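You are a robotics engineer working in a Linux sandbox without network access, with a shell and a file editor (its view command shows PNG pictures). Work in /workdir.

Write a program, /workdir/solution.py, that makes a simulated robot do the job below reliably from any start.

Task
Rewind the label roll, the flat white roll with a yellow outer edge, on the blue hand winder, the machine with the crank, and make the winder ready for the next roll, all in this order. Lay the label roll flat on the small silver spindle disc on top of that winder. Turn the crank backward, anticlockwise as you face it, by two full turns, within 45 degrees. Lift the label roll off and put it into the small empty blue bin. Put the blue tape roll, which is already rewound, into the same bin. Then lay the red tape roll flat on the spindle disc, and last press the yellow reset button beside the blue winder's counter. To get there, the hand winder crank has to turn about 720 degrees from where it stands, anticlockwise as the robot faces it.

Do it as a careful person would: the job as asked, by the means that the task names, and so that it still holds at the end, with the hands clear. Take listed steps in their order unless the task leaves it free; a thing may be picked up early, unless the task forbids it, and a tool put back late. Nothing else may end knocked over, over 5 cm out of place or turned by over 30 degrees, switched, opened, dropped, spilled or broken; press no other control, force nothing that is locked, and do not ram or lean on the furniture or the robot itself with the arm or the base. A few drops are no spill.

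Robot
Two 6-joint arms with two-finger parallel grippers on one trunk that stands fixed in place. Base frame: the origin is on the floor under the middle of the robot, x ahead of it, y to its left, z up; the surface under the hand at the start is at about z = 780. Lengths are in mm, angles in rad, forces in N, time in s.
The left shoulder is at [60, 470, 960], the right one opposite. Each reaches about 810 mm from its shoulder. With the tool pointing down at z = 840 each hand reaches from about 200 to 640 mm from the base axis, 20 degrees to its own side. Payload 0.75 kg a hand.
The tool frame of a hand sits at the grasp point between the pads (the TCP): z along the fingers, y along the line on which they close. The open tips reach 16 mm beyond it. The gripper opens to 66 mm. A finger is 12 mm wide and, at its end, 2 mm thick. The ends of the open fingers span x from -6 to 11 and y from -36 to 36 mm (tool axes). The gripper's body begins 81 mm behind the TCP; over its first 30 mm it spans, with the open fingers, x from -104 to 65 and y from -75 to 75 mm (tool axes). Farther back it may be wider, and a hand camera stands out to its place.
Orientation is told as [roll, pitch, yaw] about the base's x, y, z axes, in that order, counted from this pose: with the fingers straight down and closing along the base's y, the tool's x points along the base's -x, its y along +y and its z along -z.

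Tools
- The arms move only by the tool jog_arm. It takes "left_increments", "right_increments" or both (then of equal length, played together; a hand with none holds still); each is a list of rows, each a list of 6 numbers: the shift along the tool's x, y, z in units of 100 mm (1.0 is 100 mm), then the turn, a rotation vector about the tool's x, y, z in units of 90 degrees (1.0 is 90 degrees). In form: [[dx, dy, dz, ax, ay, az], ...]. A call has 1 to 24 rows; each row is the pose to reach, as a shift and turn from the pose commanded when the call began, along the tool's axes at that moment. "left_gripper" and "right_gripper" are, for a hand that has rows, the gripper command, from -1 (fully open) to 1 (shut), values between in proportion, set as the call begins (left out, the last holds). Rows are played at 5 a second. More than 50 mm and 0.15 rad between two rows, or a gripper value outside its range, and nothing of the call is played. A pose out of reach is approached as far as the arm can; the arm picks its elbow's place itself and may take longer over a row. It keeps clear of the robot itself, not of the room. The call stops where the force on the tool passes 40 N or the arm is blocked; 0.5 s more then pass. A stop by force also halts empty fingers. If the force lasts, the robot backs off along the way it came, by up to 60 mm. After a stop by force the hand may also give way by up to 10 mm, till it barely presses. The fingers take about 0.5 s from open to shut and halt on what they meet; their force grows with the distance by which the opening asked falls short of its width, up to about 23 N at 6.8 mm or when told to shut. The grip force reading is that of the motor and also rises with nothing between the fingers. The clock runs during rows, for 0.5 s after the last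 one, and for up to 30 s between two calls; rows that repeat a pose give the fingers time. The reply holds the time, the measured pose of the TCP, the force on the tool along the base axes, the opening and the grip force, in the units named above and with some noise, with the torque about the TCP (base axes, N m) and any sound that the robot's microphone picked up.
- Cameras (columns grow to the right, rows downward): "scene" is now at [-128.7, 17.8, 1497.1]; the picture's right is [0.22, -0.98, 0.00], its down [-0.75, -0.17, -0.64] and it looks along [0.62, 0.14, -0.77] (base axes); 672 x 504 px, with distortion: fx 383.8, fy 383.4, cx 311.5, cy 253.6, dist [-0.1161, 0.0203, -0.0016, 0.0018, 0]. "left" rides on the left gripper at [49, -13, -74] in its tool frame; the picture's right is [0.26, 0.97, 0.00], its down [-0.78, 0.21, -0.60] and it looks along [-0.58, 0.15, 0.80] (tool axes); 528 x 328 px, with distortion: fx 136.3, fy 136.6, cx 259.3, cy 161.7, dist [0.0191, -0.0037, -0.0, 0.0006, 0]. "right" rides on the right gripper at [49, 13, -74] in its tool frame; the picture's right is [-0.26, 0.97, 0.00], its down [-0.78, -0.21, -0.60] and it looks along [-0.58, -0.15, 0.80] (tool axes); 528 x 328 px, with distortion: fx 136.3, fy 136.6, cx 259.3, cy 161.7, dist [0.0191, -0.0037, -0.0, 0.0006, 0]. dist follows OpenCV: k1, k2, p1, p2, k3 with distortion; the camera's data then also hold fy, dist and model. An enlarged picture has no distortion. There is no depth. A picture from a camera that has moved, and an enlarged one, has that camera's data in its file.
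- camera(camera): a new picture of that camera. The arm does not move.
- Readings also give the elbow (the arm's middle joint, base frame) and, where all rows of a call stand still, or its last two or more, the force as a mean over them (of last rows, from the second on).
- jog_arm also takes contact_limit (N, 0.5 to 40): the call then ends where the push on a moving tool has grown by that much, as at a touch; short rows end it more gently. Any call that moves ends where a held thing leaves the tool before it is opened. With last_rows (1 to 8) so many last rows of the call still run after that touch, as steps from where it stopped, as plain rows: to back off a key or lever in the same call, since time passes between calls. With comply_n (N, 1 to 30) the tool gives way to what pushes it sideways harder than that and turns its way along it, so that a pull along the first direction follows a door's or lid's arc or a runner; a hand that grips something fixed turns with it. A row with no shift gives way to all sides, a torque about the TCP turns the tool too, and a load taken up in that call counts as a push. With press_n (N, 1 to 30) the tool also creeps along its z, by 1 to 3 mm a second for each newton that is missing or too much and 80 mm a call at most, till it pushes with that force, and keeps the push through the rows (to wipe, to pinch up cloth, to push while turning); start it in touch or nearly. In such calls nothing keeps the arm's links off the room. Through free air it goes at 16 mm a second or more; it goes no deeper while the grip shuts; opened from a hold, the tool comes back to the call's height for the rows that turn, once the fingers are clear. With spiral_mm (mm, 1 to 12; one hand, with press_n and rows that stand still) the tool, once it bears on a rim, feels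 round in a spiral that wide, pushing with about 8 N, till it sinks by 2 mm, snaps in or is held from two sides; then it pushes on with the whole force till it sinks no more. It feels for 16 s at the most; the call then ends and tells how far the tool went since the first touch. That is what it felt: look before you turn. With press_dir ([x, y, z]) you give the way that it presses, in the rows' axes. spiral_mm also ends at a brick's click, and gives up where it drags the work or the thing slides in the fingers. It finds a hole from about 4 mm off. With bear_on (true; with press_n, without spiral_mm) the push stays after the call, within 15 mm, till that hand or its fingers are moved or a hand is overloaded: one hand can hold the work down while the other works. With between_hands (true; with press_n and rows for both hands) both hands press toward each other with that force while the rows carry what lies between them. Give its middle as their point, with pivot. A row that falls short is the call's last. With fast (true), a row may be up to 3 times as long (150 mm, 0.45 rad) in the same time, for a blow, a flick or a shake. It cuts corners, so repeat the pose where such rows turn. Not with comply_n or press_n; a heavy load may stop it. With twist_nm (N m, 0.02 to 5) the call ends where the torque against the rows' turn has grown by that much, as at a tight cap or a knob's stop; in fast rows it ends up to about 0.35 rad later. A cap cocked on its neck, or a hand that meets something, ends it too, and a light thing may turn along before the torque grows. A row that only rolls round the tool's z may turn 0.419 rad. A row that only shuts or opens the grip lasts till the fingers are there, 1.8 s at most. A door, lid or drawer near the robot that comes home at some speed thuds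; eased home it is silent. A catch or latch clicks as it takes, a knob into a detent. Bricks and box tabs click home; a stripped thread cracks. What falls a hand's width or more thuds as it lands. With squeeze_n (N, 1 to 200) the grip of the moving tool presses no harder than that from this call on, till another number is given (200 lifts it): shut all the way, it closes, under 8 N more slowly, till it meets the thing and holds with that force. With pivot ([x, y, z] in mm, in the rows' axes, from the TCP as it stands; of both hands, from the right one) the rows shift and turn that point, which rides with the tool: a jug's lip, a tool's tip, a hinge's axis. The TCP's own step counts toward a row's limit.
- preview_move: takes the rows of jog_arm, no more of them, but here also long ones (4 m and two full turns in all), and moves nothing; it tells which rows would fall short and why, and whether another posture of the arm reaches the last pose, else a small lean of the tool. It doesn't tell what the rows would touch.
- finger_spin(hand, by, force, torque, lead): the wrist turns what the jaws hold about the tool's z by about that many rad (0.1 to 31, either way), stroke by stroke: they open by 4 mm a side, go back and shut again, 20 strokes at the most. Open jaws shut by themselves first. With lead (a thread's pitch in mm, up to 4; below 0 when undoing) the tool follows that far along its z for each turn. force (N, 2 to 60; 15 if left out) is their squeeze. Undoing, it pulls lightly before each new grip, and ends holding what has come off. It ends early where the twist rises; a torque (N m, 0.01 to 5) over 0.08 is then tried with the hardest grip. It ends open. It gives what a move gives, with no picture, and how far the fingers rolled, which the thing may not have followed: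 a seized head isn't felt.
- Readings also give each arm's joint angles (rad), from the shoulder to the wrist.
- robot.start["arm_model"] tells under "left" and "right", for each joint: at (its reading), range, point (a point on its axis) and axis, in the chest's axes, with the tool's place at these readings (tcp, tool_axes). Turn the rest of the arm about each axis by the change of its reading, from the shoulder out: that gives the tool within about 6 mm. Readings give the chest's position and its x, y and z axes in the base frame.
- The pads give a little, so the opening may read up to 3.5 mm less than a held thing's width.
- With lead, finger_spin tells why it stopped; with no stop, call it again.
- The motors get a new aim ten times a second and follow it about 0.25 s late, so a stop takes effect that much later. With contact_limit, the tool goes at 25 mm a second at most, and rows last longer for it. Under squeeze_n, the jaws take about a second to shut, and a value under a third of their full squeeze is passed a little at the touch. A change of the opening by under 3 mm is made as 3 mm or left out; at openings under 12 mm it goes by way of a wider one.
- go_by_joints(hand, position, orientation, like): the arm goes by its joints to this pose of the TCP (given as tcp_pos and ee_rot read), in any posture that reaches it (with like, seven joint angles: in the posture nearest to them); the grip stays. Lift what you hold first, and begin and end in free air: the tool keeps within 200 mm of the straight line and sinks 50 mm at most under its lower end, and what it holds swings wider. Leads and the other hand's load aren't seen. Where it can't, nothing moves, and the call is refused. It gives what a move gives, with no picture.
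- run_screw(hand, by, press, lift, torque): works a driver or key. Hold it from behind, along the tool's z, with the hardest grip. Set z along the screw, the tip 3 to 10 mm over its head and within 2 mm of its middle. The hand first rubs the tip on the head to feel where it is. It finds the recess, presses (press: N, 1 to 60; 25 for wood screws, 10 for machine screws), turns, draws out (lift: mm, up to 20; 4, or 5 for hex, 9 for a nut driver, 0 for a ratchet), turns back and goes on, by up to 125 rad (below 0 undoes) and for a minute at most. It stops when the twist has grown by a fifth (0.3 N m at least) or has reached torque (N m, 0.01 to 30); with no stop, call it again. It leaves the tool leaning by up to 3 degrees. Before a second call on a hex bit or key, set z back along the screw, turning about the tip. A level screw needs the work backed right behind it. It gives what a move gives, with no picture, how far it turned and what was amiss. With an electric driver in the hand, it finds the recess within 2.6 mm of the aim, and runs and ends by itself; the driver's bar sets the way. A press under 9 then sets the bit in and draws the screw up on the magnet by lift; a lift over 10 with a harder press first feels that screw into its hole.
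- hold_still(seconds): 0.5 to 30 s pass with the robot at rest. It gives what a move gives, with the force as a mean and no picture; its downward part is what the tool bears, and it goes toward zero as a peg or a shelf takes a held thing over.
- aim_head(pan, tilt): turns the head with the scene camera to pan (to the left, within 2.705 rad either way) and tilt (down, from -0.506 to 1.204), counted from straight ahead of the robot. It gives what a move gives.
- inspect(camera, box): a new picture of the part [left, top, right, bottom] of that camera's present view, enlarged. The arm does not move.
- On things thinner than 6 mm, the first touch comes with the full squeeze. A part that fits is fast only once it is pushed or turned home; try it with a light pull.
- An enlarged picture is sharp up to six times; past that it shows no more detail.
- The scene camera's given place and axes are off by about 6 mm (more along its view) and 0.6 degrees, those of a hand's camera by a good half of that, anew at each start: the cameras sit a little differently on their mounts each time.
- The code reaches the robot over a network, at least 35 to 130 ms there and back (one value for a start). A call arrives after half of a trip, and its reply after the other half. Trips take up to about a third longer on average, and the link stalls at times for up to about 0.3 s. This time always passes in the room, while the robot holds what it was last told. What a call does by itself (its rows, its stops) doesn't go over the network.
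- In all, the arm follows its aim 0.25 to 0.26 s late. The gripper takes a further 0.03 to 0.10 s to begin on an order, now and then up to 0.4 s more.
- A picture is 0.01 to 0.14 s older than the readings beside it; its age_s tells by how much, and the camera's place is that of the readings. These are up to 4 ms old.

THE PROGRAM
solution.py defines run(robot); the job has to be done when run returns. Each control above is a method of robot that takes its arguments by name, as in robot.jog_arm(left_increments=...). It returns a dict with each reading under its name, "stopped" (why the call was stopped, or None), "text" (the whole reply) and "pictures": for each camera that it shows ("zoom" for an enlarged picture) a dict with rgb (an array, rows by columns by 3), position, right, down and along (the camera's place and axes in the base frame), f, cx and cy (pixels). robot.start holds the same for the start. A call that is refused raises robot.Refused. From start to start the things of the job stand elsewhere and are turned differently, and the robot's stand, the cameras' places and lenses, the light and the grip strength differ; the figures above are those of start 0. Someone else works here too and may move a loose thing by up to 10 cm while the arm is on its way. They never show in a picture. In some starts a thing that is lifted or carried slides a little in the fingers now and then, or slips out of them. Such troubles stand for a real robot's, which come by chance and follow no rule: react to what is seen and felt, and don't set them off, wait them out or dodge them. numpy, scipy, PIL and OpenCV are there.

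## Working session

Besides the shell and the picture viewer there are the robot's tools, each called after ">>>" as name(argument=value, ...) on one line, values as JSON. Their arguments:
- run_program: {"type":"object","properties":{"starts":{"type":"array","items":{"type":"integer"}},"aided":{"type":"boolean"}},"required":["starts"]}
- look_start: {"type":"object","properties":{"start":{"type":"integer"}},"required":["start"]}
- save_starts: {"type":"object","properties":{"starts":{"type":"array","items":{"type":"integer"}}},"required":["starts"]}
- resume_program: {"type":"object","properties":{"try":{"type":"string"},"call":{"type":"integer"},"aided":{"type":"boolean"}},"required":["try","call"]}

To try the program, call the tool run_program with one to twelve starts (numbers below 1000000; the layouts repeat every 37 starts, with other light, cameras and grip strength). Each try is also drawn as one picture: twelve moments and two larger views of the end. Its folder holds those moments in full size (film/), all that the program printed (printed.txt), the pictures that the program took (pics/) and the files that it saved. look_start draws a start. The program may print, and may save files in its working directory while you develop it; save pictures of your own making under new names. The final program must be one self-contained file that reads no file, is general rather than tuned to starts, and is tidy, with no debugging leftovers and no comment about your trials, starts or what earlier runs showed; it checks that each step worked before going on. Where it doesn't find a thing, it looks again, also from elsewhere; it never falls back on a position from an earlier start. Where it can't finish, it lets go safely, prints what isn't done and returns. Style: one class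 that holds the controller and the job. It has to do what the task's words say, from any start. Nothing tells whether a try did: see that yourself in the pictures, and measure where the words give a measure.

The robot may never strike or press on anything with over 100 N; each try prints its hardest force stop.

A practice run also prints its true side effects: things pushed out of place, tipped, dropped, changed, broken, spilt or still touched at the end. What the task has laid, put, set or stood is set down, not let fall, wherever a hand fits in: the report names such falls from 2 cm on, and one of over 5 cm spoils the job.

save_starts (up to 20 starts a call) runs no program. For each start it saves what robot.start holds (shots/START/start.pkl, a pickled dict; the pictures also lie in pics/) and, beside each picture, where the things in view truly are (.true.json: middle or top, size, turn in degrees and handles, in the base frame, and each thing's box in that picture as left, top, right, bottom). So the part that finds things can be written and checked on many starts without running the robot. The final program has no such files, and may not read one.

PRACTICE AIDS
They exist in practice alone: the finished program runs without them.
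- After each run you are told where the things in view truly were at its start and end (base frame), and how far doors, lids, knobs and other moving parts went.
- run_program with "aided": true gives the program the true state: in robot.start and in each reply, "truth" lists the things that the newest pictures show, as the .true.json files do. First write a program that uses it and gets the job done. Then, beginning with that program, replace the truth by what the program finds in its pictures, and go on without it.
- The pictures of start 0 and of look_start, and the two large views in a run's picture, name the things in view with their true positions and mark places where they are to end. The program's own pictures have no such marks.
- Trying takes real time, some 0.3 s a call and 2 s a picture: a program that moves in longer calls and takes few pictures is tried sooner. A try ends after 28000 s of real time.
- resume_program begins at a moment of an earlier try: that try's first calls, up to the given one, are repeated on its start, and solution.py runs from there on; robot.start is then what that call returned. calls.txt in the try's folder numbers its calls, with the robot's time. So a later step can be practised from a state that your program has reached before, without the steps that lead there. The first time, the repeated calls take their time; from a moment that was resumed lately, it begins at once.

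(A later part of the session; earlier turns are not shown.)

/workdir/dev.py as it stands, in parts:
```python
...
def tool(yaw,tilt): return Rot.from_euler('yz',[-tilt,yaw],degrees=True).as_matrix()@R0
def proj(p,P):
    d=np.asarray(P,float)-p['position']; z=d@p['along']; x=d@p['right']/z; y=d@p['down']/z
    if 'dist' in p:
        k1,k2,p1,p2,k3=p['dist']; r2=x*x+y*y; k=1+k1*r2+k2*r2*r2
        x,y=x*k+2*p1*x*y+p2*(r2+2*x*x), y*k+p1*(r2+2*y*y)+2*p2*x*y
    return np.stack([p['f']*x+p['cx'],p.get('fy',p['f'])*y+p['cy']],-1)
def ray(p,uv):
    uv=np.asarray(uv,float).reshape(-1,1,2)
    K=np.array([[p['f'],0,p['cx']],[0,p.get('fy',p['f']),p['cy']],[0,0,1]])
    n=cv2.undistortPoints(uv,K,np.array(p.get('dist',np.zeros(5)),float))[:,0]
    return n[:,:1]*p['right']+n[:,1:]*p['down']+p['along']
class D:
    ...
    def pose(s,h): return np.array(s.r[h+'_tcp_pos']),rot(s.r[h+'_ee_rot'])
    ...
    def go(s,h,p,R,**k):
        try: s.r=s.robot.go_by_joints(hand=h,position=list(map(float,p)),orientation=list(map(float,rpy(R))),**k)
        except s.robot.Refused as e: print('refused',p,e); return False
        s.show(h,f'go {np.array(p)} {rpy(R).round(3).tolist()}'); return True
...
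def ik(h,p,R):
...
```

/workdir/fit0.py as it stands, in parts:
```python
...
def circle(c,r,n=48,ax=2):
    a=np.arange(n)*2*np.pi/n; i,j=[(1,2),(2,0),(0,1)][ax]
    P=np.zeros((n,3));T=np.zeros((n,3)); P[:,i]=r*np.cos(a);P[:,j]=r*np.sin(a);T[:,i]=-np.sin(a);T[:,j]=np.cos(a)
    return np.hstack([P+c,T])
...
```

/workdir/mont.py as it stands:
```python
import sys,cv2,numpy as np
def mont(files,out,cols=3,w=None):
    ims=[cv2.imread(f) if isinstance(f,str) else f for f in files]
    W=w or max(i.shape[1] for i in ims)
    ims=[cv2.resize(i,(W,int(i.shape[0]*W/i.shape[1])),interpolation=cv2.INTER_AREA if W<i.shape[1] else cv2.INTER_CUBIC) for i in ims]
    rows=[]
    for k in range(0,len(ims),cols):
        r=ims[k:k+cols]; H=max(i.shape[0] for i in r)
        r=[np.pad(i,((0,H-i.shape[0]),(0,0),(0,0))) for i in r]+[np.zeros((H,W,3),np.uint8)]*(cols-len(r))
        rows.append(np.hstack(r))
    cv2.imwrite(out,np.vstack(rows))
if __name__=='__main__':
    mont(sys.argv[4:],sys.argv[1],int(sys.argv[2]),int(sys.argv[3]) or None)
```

View /workdir/v/a.png

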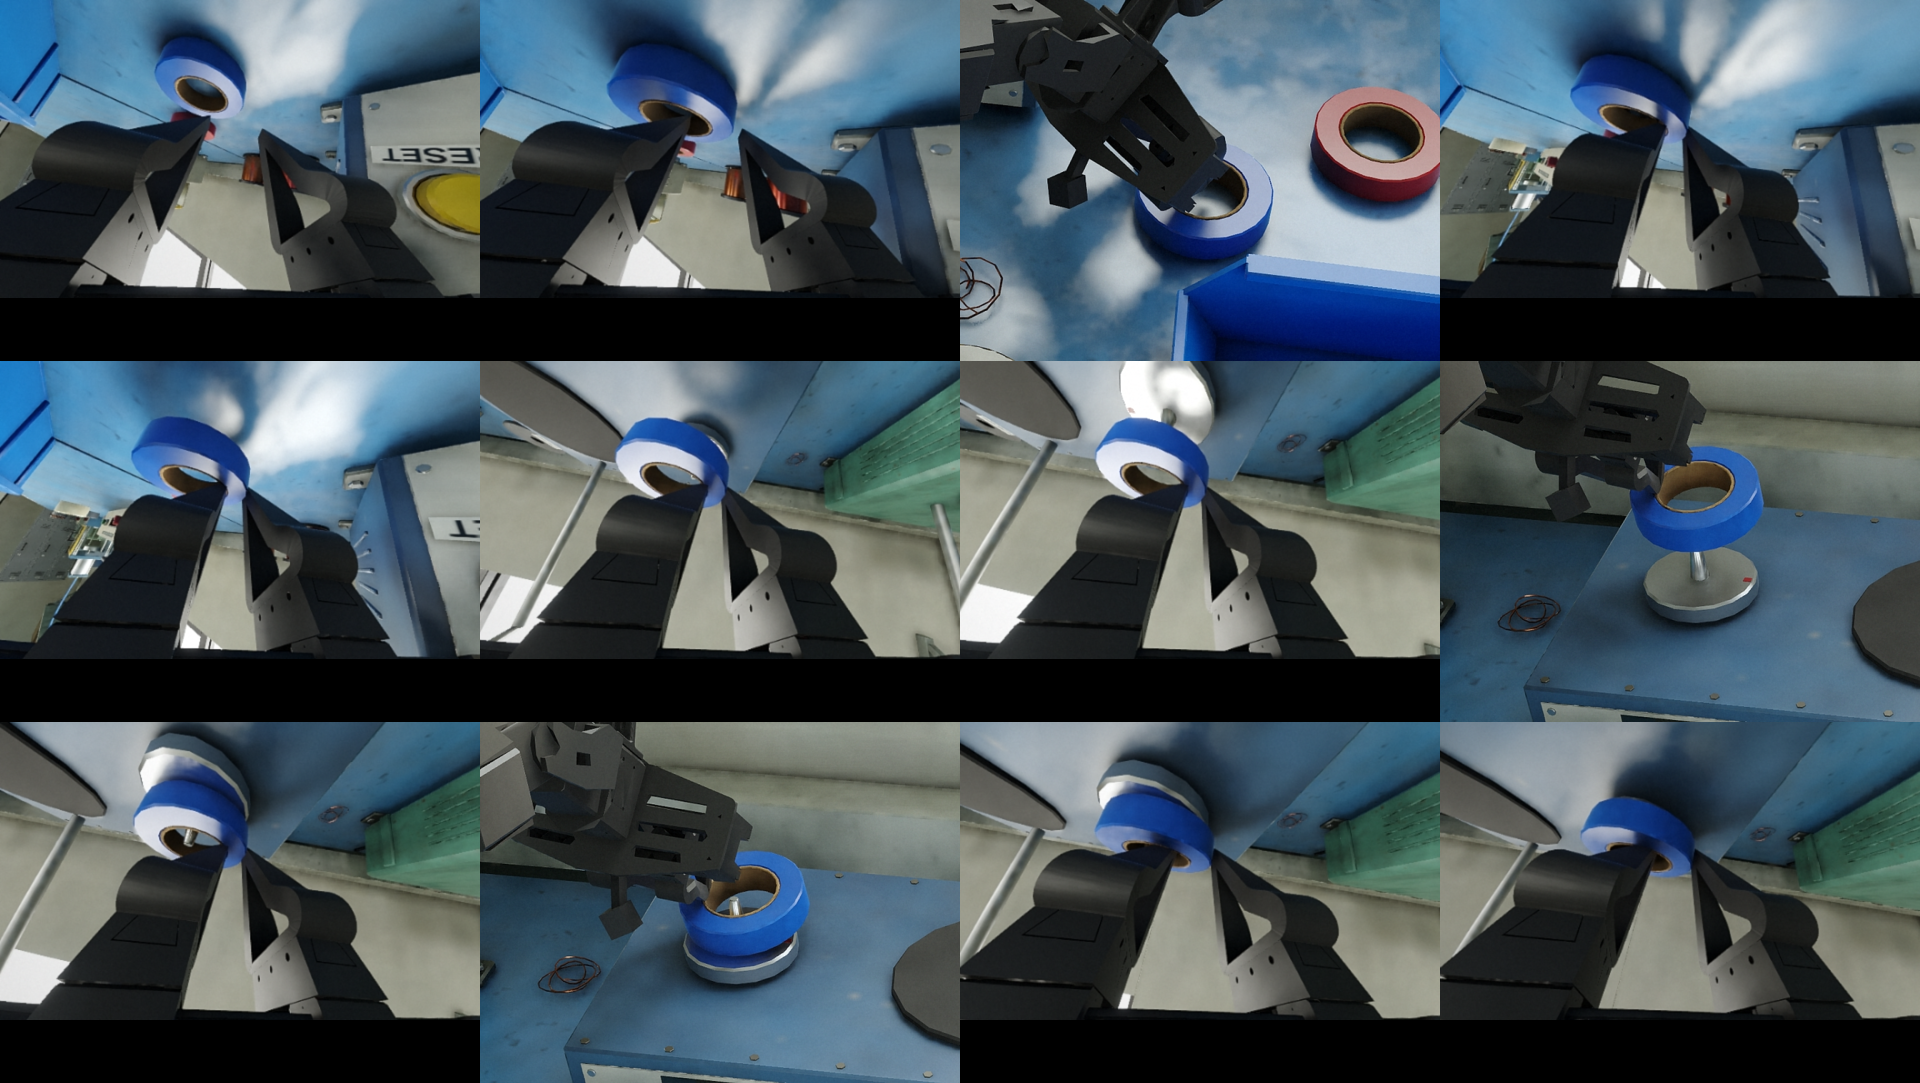

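```bash
cd /workdir
cat >> dev.py <<'E'
def fk(h,q):
    sg=1 if h=='left' else -1; az=-sg*q[0]
    A=Rot.from_euler('yz',[q[1]+.1974,az]).as_matrix(); F=Rot.from_euler('yz',[q[1]+q[2],az]).as_matrix()
    R=F@Rot.from_euler('ZYZ',[-sg*q[3],q[4],-sg*q[5]]).as_matrix()
    return np.array([60,470*sg,960])+305.9*A[:,2]+300*F[:,2]+199.7*R[:,2],R
E
cat > solution.py <<'E'
import sys; sys.path.insert(0,'/workdir')
from dev import *
def run(robot):
    d=D(robot); rng=np.random.default_rng(1); out=[]
    d.show=lambda *a:None
    d.go('right',[300,-470,1150],tool(0,0))
    for h in ('left','right'):
        sg=1 if h=='left' else -1
        for c,yaw,tilt in (([400,150,980],-45,15),([450,120,1000],-45,35),([660,360,1060],-10,42) if h=='left' else ([560,-40,980],-45,42)):
            c=np.array(c,float)*[1,sg,1]; R=tool(yaw*sg,tilt)
            if not d.go(h,c,R): continue
            pc,Rc=c,R; q0=ik(h,c,R)[0]
            out.append((h,pc,Rc,*d.pose(h),d.r[h+'_ft_force'],d.r[h+'_torque'],0,1))
            for k in range(14):
                q=q0+rng.uniform(-1,1,6)*(0.05 if k%2 else .08)*[1,.7,1,1,1,1]
                p,R=fk(h,q); dd=Rc.T@(p-pc); w=Rot.from_matrix(Rc.T@R).as_rotvec(); n=int(max(2,np.linalg.norm(dd)//15+1,np.linalg.norm(w)//.08+1))
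                d.r=robot.jog_arm(**{h+'_increments':[[*(dd*i/n/100),*(w*i/n/(np.pi/2))] for i in range(1,n+1)]}); pc,Rc=p,R
                out.append((h,pc,Rc,*d.pose(h),d.r[h+'_ft_force'],d.r[h+'_torque'],n,0))
                if k%5==0:
                    d.r=robot.hold_still(seconds=1.); out.append((h,pc,Rc,*d.pose(h),d.r[h+'_ft_force'],d.r[h+'_torque'],-1,0))
        d.go(h,[300,470*sg,1150],tool(0,0))
    pickle.dump(out,open('fr.pkl','wb'))
E
```

```text
(no output)
```

>>> run_program(starts=[0,1,2], aided=true)

```text
start 0: the program ran to its end; ended at 147 s after 111 calls; force stops 0; side effects: none; picture: runs/009_start0/film.png
truly, at the start (base frame, mm): tag roll middle [336.0, 92.0, 793.0], turned -46.0 degrees; hand winder spindle top [690.0, 340.0, 944.0], turned -90.0 degrees; hand winder crank middle [539.0, 340.0, 900.0], turned to -0.0 degrees (shut 0.0, open 360.0); wound bin middle [360.0, -115.0, 815.0], turned -180.0 degrees; tape roll middle [522.0, -25.0, 789.0], turned -99.0 degrees; tape roll middle [583.0, -128.0, 789.0], turned -90.0 degrees; hand winder reset button middle [566.0, 115.0, 860.0], slid to -0.0 (shut 0.0, open 6.0); wire offcut middle [309.0, 345.0, 784.0], turned 58.0 degrees; wire offcut middle [355.0, 210.0, 784.0], turned -1.0 degrees; slot liner former power switch middle [564.0, -460.0, 842.0], turned to 0.0 degrees (shut 0.0, open 90.0); wire offcut middle [440.0, 107.0, 784.0], turned -111.0 degrees; slot liner former guard middle [688.0, -505.0, 978.0], turned to -0.0 degrees (shut 0.0, open 95.0); hand winder spindle middle [690.0, 340.0, 939.0], turned to -0.0 degrees (shut 0.0, open 360.0)
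truly, at the end (base frame, mm): tag roll middle [336.0, 92.0, 793.0], turned -46.0 degrees; hand winder spindle top [690.0, 340.0, 944.0], turned -90.0 degrees; hand winder crank middle [539.0, 340.0, 900.0], turned to -0.0 degrees (shut 0.0, open 360.0); wound bin middle [360.0, -115.0, 815.0], turned -180.0 degrees; tape roll middle [522.0, -25.0, 789.0], turned -99.0 degrees; tape roll middle [583.0, -128.0, 789.0], turned -90.0 degrees; hand winder reset button middle [566.0, 115.0, 860.0], slid to -0.0 (shut 0.0, open 6.0); wire offcut middle [309.0, 345.0, 784.0], turned 58.0 degrees; slot liner former power switch middle [564.0, -460.0, 842.0], turned to 0.0 degrees (shut 0.0, open 90.0); slot liner former guard middle [688.0, -505.0, 978.0], turned to -0.0 degrees (shut 0.0, open 95.0); coil winder start button middle [516.0, 710.0, 845.0], slid to -0.0 (shut 0.0, open 6.0); wire offcut middle [355.0, 210.0, 784.0], turned -1.0 degrees
truly, parts that move: hand winder crank turns from 0 (shut) to 360 (open) degrees: -0 at the start, -0 to -0 on the way, -0 at the end; hand winder reset button slides from 0 (shut) to 6 (open) mm: -0 at the start, -0 to -0 on the way, -0 at the end; slot liner former power switch turns from 0 (shut) to 90 (open) degrees: 0 at the start, 0 to 0 on the way, 0 at the end; slot liner former guard turns from 0 (shut) to 95 (open) degrees: -0 at the start, -0 to -0 on the way, -0 at the end; hand winder spindle turns from 0 (shut) to 360 (open) degrees: -0 at the start, -0 to -0 on the way, -0 at the end; coil winding bench second drawer slides from 0 (shut) to 340 (open) mm: 0 at the start, 0 to 0 on the way, 0 at the end; coil winder start button slides from 0 (shut) to 6 (open) mm: -0 at the start, -0 to -0 on the way, -0 at the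 end; coil winder reset button slides from 0 (shut) to 6 (open) mm: -0 at the start, -0 to -0 on the way, -0 at the end

start 1: the program ran to its end; ended at 147 s after 111 calls; force stops 0; side effects: none; picture: runs/009_start1/film.png
truly, at the start (base frame, mm): tag roll middle [370.0, 147.0, 793.0], turned -180.0 degrees; hand winder spindle top [690.0, 390.0, 944.0], turned -90.0 degrees; hand winder crank middle [539.0, 390.0, 900.0], turned to -0.0 degrees (shut 0.0, open 360.0); wound bin middle [376.0, -56.0, 815.0], turned 163.0 degrees; tape roll middle [540.0, 100.0, 789.0], turned 14.0 degrees; tape roll middle [620.0, -99.0, 789.0], turned 13.0 degrees; hand winder reset button middle [566.0, 165.0, 860.0], slid to -0.0 (shut 0.0, open 6.0); wire offcut middle [395.0, 317.0, 784.0], turned -1.0 degrees; wire offcut middle [349.0, 452.0, 784.0], turned 58.0 degrees; hand winder spindle middle [690.0, 390.0, 939.0], turned to -0.0 degrees (shut 0.0, open 360.0); wire offcut middle [480.0, 214.0, 784.0], turned -111.0 degrees; slot liner former power switch middle [564.0, -410.0, 842.0], turned to 0.0 degrees (shut 0.0, open 90.0); slot liner former guard middle [688.0, -455.0, 978.0], turned to -0.0 degrees (shut 0.0, open 95.0)
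truly, at the end (base frame, mm): tag roll middle [370.0, 147.0, 793.0], turned -180.0 degrees; hand winder spindle top [690.0, 390.0, 944.0], turned -90.0 degrees; hand winder crank middle [539.0, 390.0, 900.0], turned to -0.0 degrees (shut 0.0, open 360.0); wound bin middle [376.0, -56.0, 815.0], turned 163.0 degrees; tape roll middle [540.0, 100.0, 789.0], turned 14.0 degrees; tape roll middle [620.0, -99.0, 789.0], turned 13.0 degrees; hand winder reset button middle [566.0, 165.0, 860.0], slid to -0.0 (shut 0.0, open 6.0); wire offcut middle [349.0, 452.0, 784.0], turned 58.0 degrees; slot liner former power switch middle [564.0, -410.0, 842.0], turned to 0.0 degrees (shut 0.0, open 90.0); wire offcut middle [395.0, 317.0, 784.0], turned -1.0 degrees; slot liner former guard middle [688.0, -455.0, 978.0], turned to -0.0 degrees (shut 0.0, open 95.0); hand winder spindle middle [690.0, 390.0, 939.0], turned to -0.0 degrees (shut 0.0, open 360.0); slot liner former creasing roller middle [710.0, -450.0, 950.0], turned to 0.0 degrees (shut 0.0, open 360.0)
truly, parts that move: hand winder crank turns from 0 (shut) to 360 (open) degrees: -0 at the start, -0 to -0 on the way, -0 at the end; hand winder reset button slides from 0 (shut) to 6 (open) mm: -0 at the start, -0 to -0 on the way, -0 at the end; hand winder spindle turns from 0 (shut) to 360 (open) degrees: -0 at the start, -0 to -0 on the way, -0 at the end; slot liner former power switch turns from 0 (shut) to 90 (open) degrees: 0 at the start, 0 to 0 on the way, 0 at the end; slot liner former guard turns from 0 (shut) to 95 (open) degrees: -0 at the start, -0 to -0 on the way, -0 at the end; coil winding bench second drawer slides from 0 (shut) to 340 (open) mm: 0 at the start, 0 to 0 on the way, 0 at the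 end; coil winder start button slides from 0 (shut) to 6 (open) mm: -0 at the start, -0 to -0 on the way, -0 at the end; slot liner former creasing roller turns from 0 (shut) to 360 (open) degrees: 0 at the start, 0 to 0 on the way, 0 at the end

start 2: the program ran to its end; ended at 154 s after 111 calls; force stops 0; side effects: none; picture: runs/009_start2/film.png
truly, at the start (base frame, mm): tag roll middle [354.0, 100.0, 793.0], turned -15.0 degrees; hand winder spindle top [690.0, 340.0, 944.0], turned -90.0 degrees; hand winder crank middle [539.0, 340.0, 900.0], turned to -0.0 degrees (shut 0.0, open 360.0); wound bin middle [427.0, -85.0, 815.0], turned 84.0 degrees; tape roll middle [530.0, 54.0, 789.0], turned 180.0 degrees; tape roll middle [617.0, -119.0, 789.0], turned 40.0 degrees; hand winder reset button middle [566.0, 115.0, 860.0], slid to -0.0 (shut 0.0, open 6.0); wire offcut middle [395.0, 254.0, 784.0], turned -1.0 degrees; wire offcut middle [349.0, 389.0, 784.0], turned 58.0 degrees; slot liner former power switch middle [564.0, -460.0, 842.0], turned to 0.0 degrees (shut 0.0, open 90.0); wire offcut middle [480.0, 151.0, 784.0], turned -111.0 degrees; slot liner former guard middle [688.0, -505.0, 978.0], turned to -0.0 degrees (shut 0.0, open 95.0)
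truly, at the end (base frame, mm): tag roll middle [354.0, 100.0, 793.0], turned -15.0 degrees; hand winder spindle top [690.0, 340.0, 944.0], turned -90.0 degrees; hand winder crank middle [539.0, 340.0, 900.0], turned to -0.0 degrees (shut 0.0, open 360.0); wound bin middle [427.0, -85.0, 815.0], turned 84.0 degrees; tape roll middle [530.0, 54.0, 789.0], turned 180.0 degrees; tape roll middle [617.0, -119.0, 789.0], turned 40.0 degrees; hand winder reset button middle [566.0, 115.0, 860.0], slid to -0.0 (shut 0.0, open 6.0); wire offcut middle [349.0, 389.0, 784.0], turned 58.0 degrees; slot liner former power switch middle [564.0, -460.0, 842.0], turned to 0.0 degrees (shut 0.0, open 90.0); slot liner former guard middle [688.0, -505.0, 978.0], turned to -0.0 degrees (shut 0.0, open 95.0); wire offcut middle [395.0, 254.0, 784.0], turned -1.0 degrees; coil winder start button middle [516.0, 710.0, 845.0], slid to -0.0 (shut 0.0, open 6.0)
truly, parts that move: hand winder crank turns from 0 (shut) to 360 (open) degrees: -0 at the start, -0 to -0 on the way, -0 at the end; hand winder reset button slides from 0 (shut) to 6 (open) mm: -0 at the start, -0 to -0 on the way, -0 at the end; slot liner former power switch turns from 0 (shut) to 90 (open) degrees: 0 at the start, 0 to 0 on the way, 0 at the end; slot liner former guard turns from 0 (shut) to 95 (open) degrees: -0 at the start, -0 to -0 on the way, -0 at the end; hand winder spindle turns from 0 (shut) to 360 (open) degrees: -0 at the start, -0 to -0 on the way, -0 at the end; coil winding bench second drawer slides from 0 (shut) to 340 (open) mm: 0 at the start, 0 to 0 on the way, 0 at the end; coil winder start button slides from 0 (shut) to 6 (open) mm: -0 at the start, -0 to -0 on the way, -0 at the end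; coil winder reset button slides from 0 (shut) to 6 (open) mm: -0 at the start, -0 to -0 on the way, -0 at the end
```

```bash
cd /workdir; cat > fr.py <<'E'
from dev import *
np.set_printoptions(precision=1,linewidth=200)
W,H=300,200
img=np.full((H*3,W*6,3),255,np.uint8)
for s in range(3):
    o=pickle.load(open(f'runs/009_start{s}/fr.pkl','rb')); prev=None; mv=[]
    for h,pc,Rc,p,R,F,T,n,first in o:
        qc=ik(h,pc,Rc)[0]; q=ik(h,p,R)[0]
        if n==-1: mv.append(np.linalg.norm(p-pp))
        elif not first:
            for j in range(6):
                e=(qc-q)[j]*1000; dq=(q-prev)[j]*1000
                cv2.circle(img,(int(j*W+W/2+dq*1.0),int(s*H+H/2-e*2)),2,(255,0,0) if h=='left' else (0,0,255),-1)
        prev=q; pp=p
    print(np.array(mv))
    for j in range(6):
        for e in range(-40,41,10): cv2.line(img,(j*W+5,s*H+H//2-e*2),(j*W+W-5,s*H+H//2-e*2),(200,200,200) if e else (0,0,0),1)
cv2.imwrite('v/a.png',img)
E
python3 fr.py
```

```text
[ 1.2  1.5  1.   0.4  0.7  0.5  1.2  1.1  1.5  1.3  0.7  2.3  1.7  1.2  0.4 16.6  0.5  0.6]
[0.9 0.8 1.1 0.5 0.9 0.9 0.9 0.9 1.3 1.8 0.5 1.3 1.1 1.2 2.1 1.1 0.6 1.7]
[2.  0.5 0.7 0.6 1.1 0.7 1.5 2.1 1.5 0.8 0.7 1.9 0.8 1.4 0.9 1.4 0.7 2.5]
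```

View /workdir/v/a.png

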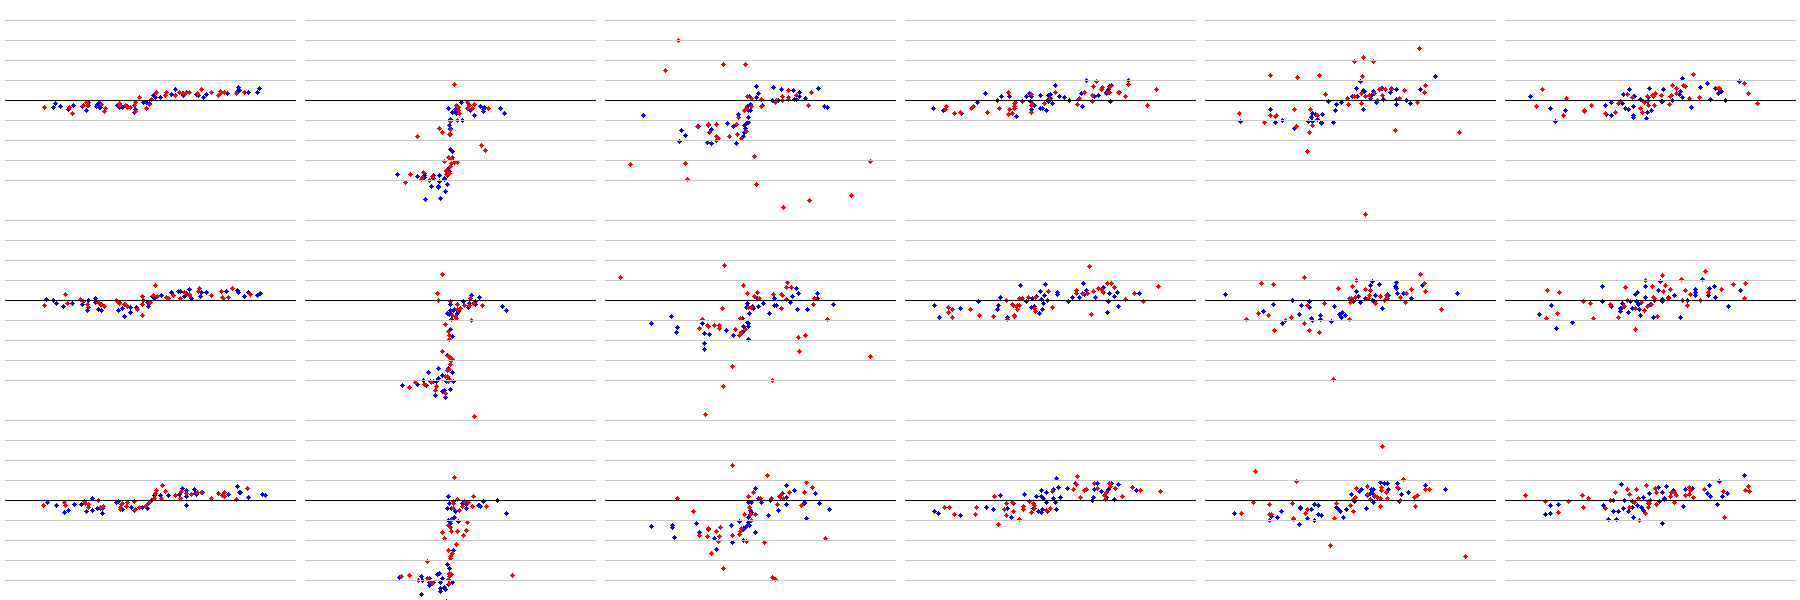

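```bash
cd /workdir; cat > fr2.py <<'E'
from dev import *
np.set_printoptions(precision=0,linewidth=200)
for s in (0,1):
    o=pickle.load(open(f'runs/009_start{s}/fr.pkl','rb')); prev=None
    for h,pc,Rc,p,R,F,T,n,first in o[-18:]:
        qc,dc=ik(h,pc,Rc); q,dm=ik(h,p,R)
        print(n,round(dc),round(dm),(qc-q)*1000,'dq',(q-prev)*1000 if prev is not None else 0,p-pc,np.round(qc[2],2)); prev=q
A=[]
for s in range(3):
    o=pickle.load(open(f'runs/009_start{s}/fr.pkl','rb'))
    for i,(h,pc,Rc,p,R,F,T,n,first) in enumerate(o[:-18]):
        qc,dc=ik(h,pc,Rc); q,dm=ik(h,p,R)
        if n>0: A.append(np.r_[qc-q,q-prev,np.hypot(*(p[:2]-[60,470 if h=='left' else -470]))])
        prev=q
A=np.array(A); np.set_printoptions(precision=1)
for j in range(6):
    for sg in (1,-1):
        m=A[:,6+j]*sg>.008; print(j,sg,m.sum(),(A[m,j].mean()*1e3).round(1),(A[m,j].std()*1e3).round(1),(np.polyfit(A[m,12]-500,A[m,j],1)*[1e5,1e3]))
E
python3 fr2.py
```

```text
0 605 605 [  4. -17.   2.  -8. -10.   7.] dq 0 [  0.  -2. -12.] 0.33
3 605 605 [  4. -16.  -5.  -2.  -8.   3.] dq [ 29.  -7.  -6.  28. -33.   5.] [  1.  -2. -15.] 0.32
-1 605 604 [  2. -23. -41.  -1.  16.   3.] dq [  2.   6.  35.  -1. -24.   0.] [  1.  -1. -32.] 0.32
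4 604 604 [ -2. -31. -28.  -6.  12.  -1.] dq [-49.   8.   4. -62.  12.  -6.] [ -2.   2. -33.] 0.34
4 604 604 [  2. -25.  18.   4. -16.  -6.] dq [ 15.  35. -26.  34. 110. -35.] [  1.  -2. -12.] 0.35
5 605 606 [ -3. -39.  30.   0. -26.   2.] dq [-30. -27. -71.  -1. -42.   3.] [ -2.   1. -19.] 0.3
5 605 604 [  2. -14. -48.   4.  19.  -1.] dq [ 69. -11. 101.  58.   5.  -5.] [  1.  -3. -28.] 0.32
4 605 605 [ -3. -23.  15.  -2. -16.   7.] dq [-63.  31. -84. -36. -41.  22.] [ -2.   1. -12.] 0.3
-1 605 605 [ -3. -21.  10.  -0. -11.   5.] dq [ 0. -2.  5. -2. -5.  2.] [ -2.   1. -12.] 0.3
2 606 605 [  3. -10. -42.  -3.  19.  -3.] dq [ 36.   8.   7. -77.  24.   5.] [  1.  -2. -23.] 0.25
2 605 605 [ -4. -29.  18.   4. -15.   1.] dq [-23.   3.  -4.  68.  45.  40.] [ -2.   1. -15.] 0.31
3 603 602 [  3. -31. -31.  -4.  11.   2.] dq [ 48.  -5. 121. -50. -52.  21.] [ -1.  -4. -33.] 0.38
2 604 603 [  3. -31. -18.  -2.   3.  -7.] dq [  5.   4. -21.  -6. -24. -44.] [ -0.  -3. -30.] 0.37
5 605 605 [  2. -40. -32.  -3.  12.   7.] dq [ 25. -29. -64. -35. -31.  36.] [  1.  -0. -41.] 0.29
-1 605 605 [  2. -36. -39.  -3.  15.   6.] dq [ 0. -4.  7. -0. -3.  1.] [  1.  -0. -40.] 0.29
5 605 604 [ -4. -18. -54.   2.  21.   2.] dq [-105.  -32.   34.   75.   14.   -2.] [ -2.   1. -33.] 0.31
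5 603 602 [ -2.   8. -50.   7.  26.  -8.] dq [ -0.   5.  60.  61.  69. -87.] [ -2.  -1. -12.] 0.38
4 605 604 [  3.  -4. -40.  -5.  12.   6.] dq [  70.   17.  -63. -105.  -79.   69.] [  0.  -2. -18.] 0.32
0 605 605 [  2. -22.   6.  -4. -16.   3.] dq 0 [ -1.  -2. -16.] 0.33
3 605 605 [  1. -30.  17.   3. -16.   1.] dq [ 31.   1. -25.  26. -31.   4.] [  1.  -1. -17.] 0.32
-1 605 605 [  0. -29.  13.   3. -15.   1.] dq [ 0. -1.  5. -0. -2.  0.] [  0.  -1. -18.] 0.32
4 604 604 [ -1. -30. -19.  -8.   6.  -1.] dq [-51.   0.  48. -56. -12.  -8.] [ -2.   1. -29.] 0.34
4 604 604 [  1. -10.   7.   3.  -5.  -2.] dq [ 17.  21.  -6.  33.  92. -40.] [ 1. -1. -5.] 0.35
5 605 606 [ -0. -47.  68.  -4. -40.   7.] dq [ -34.   -5. -120.    2.  -16.    3.] [ -0.   1. -10.] 0.3
5 605 604 [  1. -26. -28.   4.   7.  -8.] dq [ 73.  -7. 120.  54.   3.   7.] [ -0.  -2. -29.] 0.32
4 605 605 [ -1.  -8. -33.  -5.   8.   7.] dq [-66.   5. -17. -33. -77.  15.] [ -2.  -0. -19.] 0.3
-1 605 605 [ -0. -13. -25.  -5.   5.   7.] dq [-0.  5. -8.  0.  3. -0.] [ -2.  -0. -20.] 0.3
2 606 604 [  3.  13. -88.  -5.  43.  -0.] dq [ 39.  -7.  17. -80.  16.   4.] [ -0.  -2. -23.] 0.25
2 605 605 [-2. -9. -4.  6. -1.  3.] dq [-25.   7. -28.  64.  55.  40.] [-1. -0. -9.] 0.31
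3 603 603 [  4. -12. -10. -10.  -2.  12.] dq [ 49.  -5.  78. -42. -26.  13.] [ -0.  -2. -13.] 0.38
2 604 602 [  2.   3. -40.   1.  11.  -9.] dq [  8. -12.  22. -15. -46. -32.] [ -1.  -3. -13.] 0.37
5 605 605 [  2. -58.  11.  -3. -10.   5.] dq [  23.   24. -130.  -32.   -1.   36.] [  2.   0. -39.] 0.29
-1 605 605 [  2. -53.   5.  -4.  -4.   6.] dq [ 0. -5.  7.  1. -6. -2.] [  2.   0. -37.] 0.29
5 605 604 [ -3. -42. -26.   0.  10.  -2.] dq [-106.  -25.   49.   76.    6.    2.] [ -1.   2. -40.] 0.31
5 603 603 [ -1.  -0. -18.   8.  13.  -7.] dq [ -0. -12.  55.  57.  70. -92.] [ 1. -1. -6.] 0.38
4 605 604 [  1.  -2. -43.  -6.   8.   5.] dq [  74.    7.  -27. -102.  -88.   72.] [ -2.  -2. -19.] 0.32
0 1 82 3.3 1.6 [-0.5  3.4]
0 -1 98 -3.0 1.9 [ 0.1 -3.1]
1 1 51 -3.3 2.6 [-2.7 -3. ]
1 -1 52 -40.8 3.3 [ -3.  -40.3]
2 1 81 0.5 3.5 [-2.   0.9]
2 -1 70 -15.4 3.9 [ -0.6 -15.3]
3 1 82 3.8 3.8 [-1.2  3.9]
3 -1 98 -2.8 3.6 [ 1.1 -3. ]
4 1 108 3.2 3.3 [0.8 3. ]
4 -1 80 -7.2 3.8 [-0.9 -7. ]
5 1 90 3.2 4.5 [-0.5  3.2]
5 -1 95 -2.6 4.6 [-0.4 -2.5]
```

```bash
cd /workdir
cat > data.py <<'E'
import json,pickle,numpy as np
def load(s):
    d=pickle.load(open(f'/workdir/shots/{s%37}/start.pkl','rb')); T={}
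    for c in ['scene','left','right']:
        for t in json.load(open(f'/workdir/shots/{s%37}/pics/000_{c}.true.json'))['things']: T[(t['name'],tuple(t.get('centre',t.get('top'))))]=t
    out={'wires':[]}; tapes=[]
    for (n,c),t in T.items():
        if n=='tag roll': out['label']=np.array(c)
        if n=='tape roll': tapes.append(np.array(c))
        if n=='wound bin': out['bin']=np.array(c); out['binyaw']=t['yaw']
        if n=='hand winder crank': out['pivot']=np.array(t['pivot'])
        if n=='wire offcut': out['wires'].append(np.array(c))
    tapes.sort(key=lambda c:c[0]); out['blue'],out['red']=tapes
    return d,out
E
python3 -c "
from dev import *
from data import load
from mont import mont
ims=[]
X,Y=np.meshgrid(np.arange(780,230,-2.),np.arange(480,-300,-2.),indexing='ij')
for s in range(6,36):
    d,T=load(s); p=d['pictures']['scene']
    u=proj(p,np.stack([X,Y,X*0+800],-1)).astype(np.float32)
    ims.append(cv2.remap(p['rgb'],u[...,0],u[...,1],cv2.INTER_CUBIC)[...,::-1])
mont(ims,'v/a.png',6,330)
d,T=load(0); p=d['pictures']['scene']
for uv,ax,v in (((351,30),0,765),((328,43),1,150),((328,43),0,690)):
    r=ray(p,uv)[0]; print(p['position']+r*(v-p['position'][ax])/r[ax])
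r=ray(p,(300,314))[0]; print('table edge',p['position']+r*(780-p['position'][2])/r[2])
r=ray(p,(300,355))[0]; print('deck edge',[p['position']+r*(z-p['position'][2])/r[2] for z in (780,833)])
d,T=load(1); p1=d['pictures']['scene']
for z in (1150,1180,1210):
  r=ray(p,(328,43))[0]; r1=ray(p1,(328,7))[0]; print(p['position']+r*(z-p['position'][2])/r[2],p1['position']+r1*(z-p1['position'][2])/r1[2])
"
```

```text
[ 765.   131.8 1185.3]
[ 589.4  150.  1220. ]
[ 690.   168.5 1181.2]
table edge [279.8 135.8 780. ]
deck edge [array([187.2, 113.1, 780. ]), array([163.9, 106.1, 833. ])]
[ 770.7  183.4 1150. ] [ 789.4  252.5 1150. ]
[ 693.   169.1 1180. ] [ 709.   232.3 1180. ]
[ 615.3  154.8 1210. ] [ 628.6  212.2 1210. ]
```

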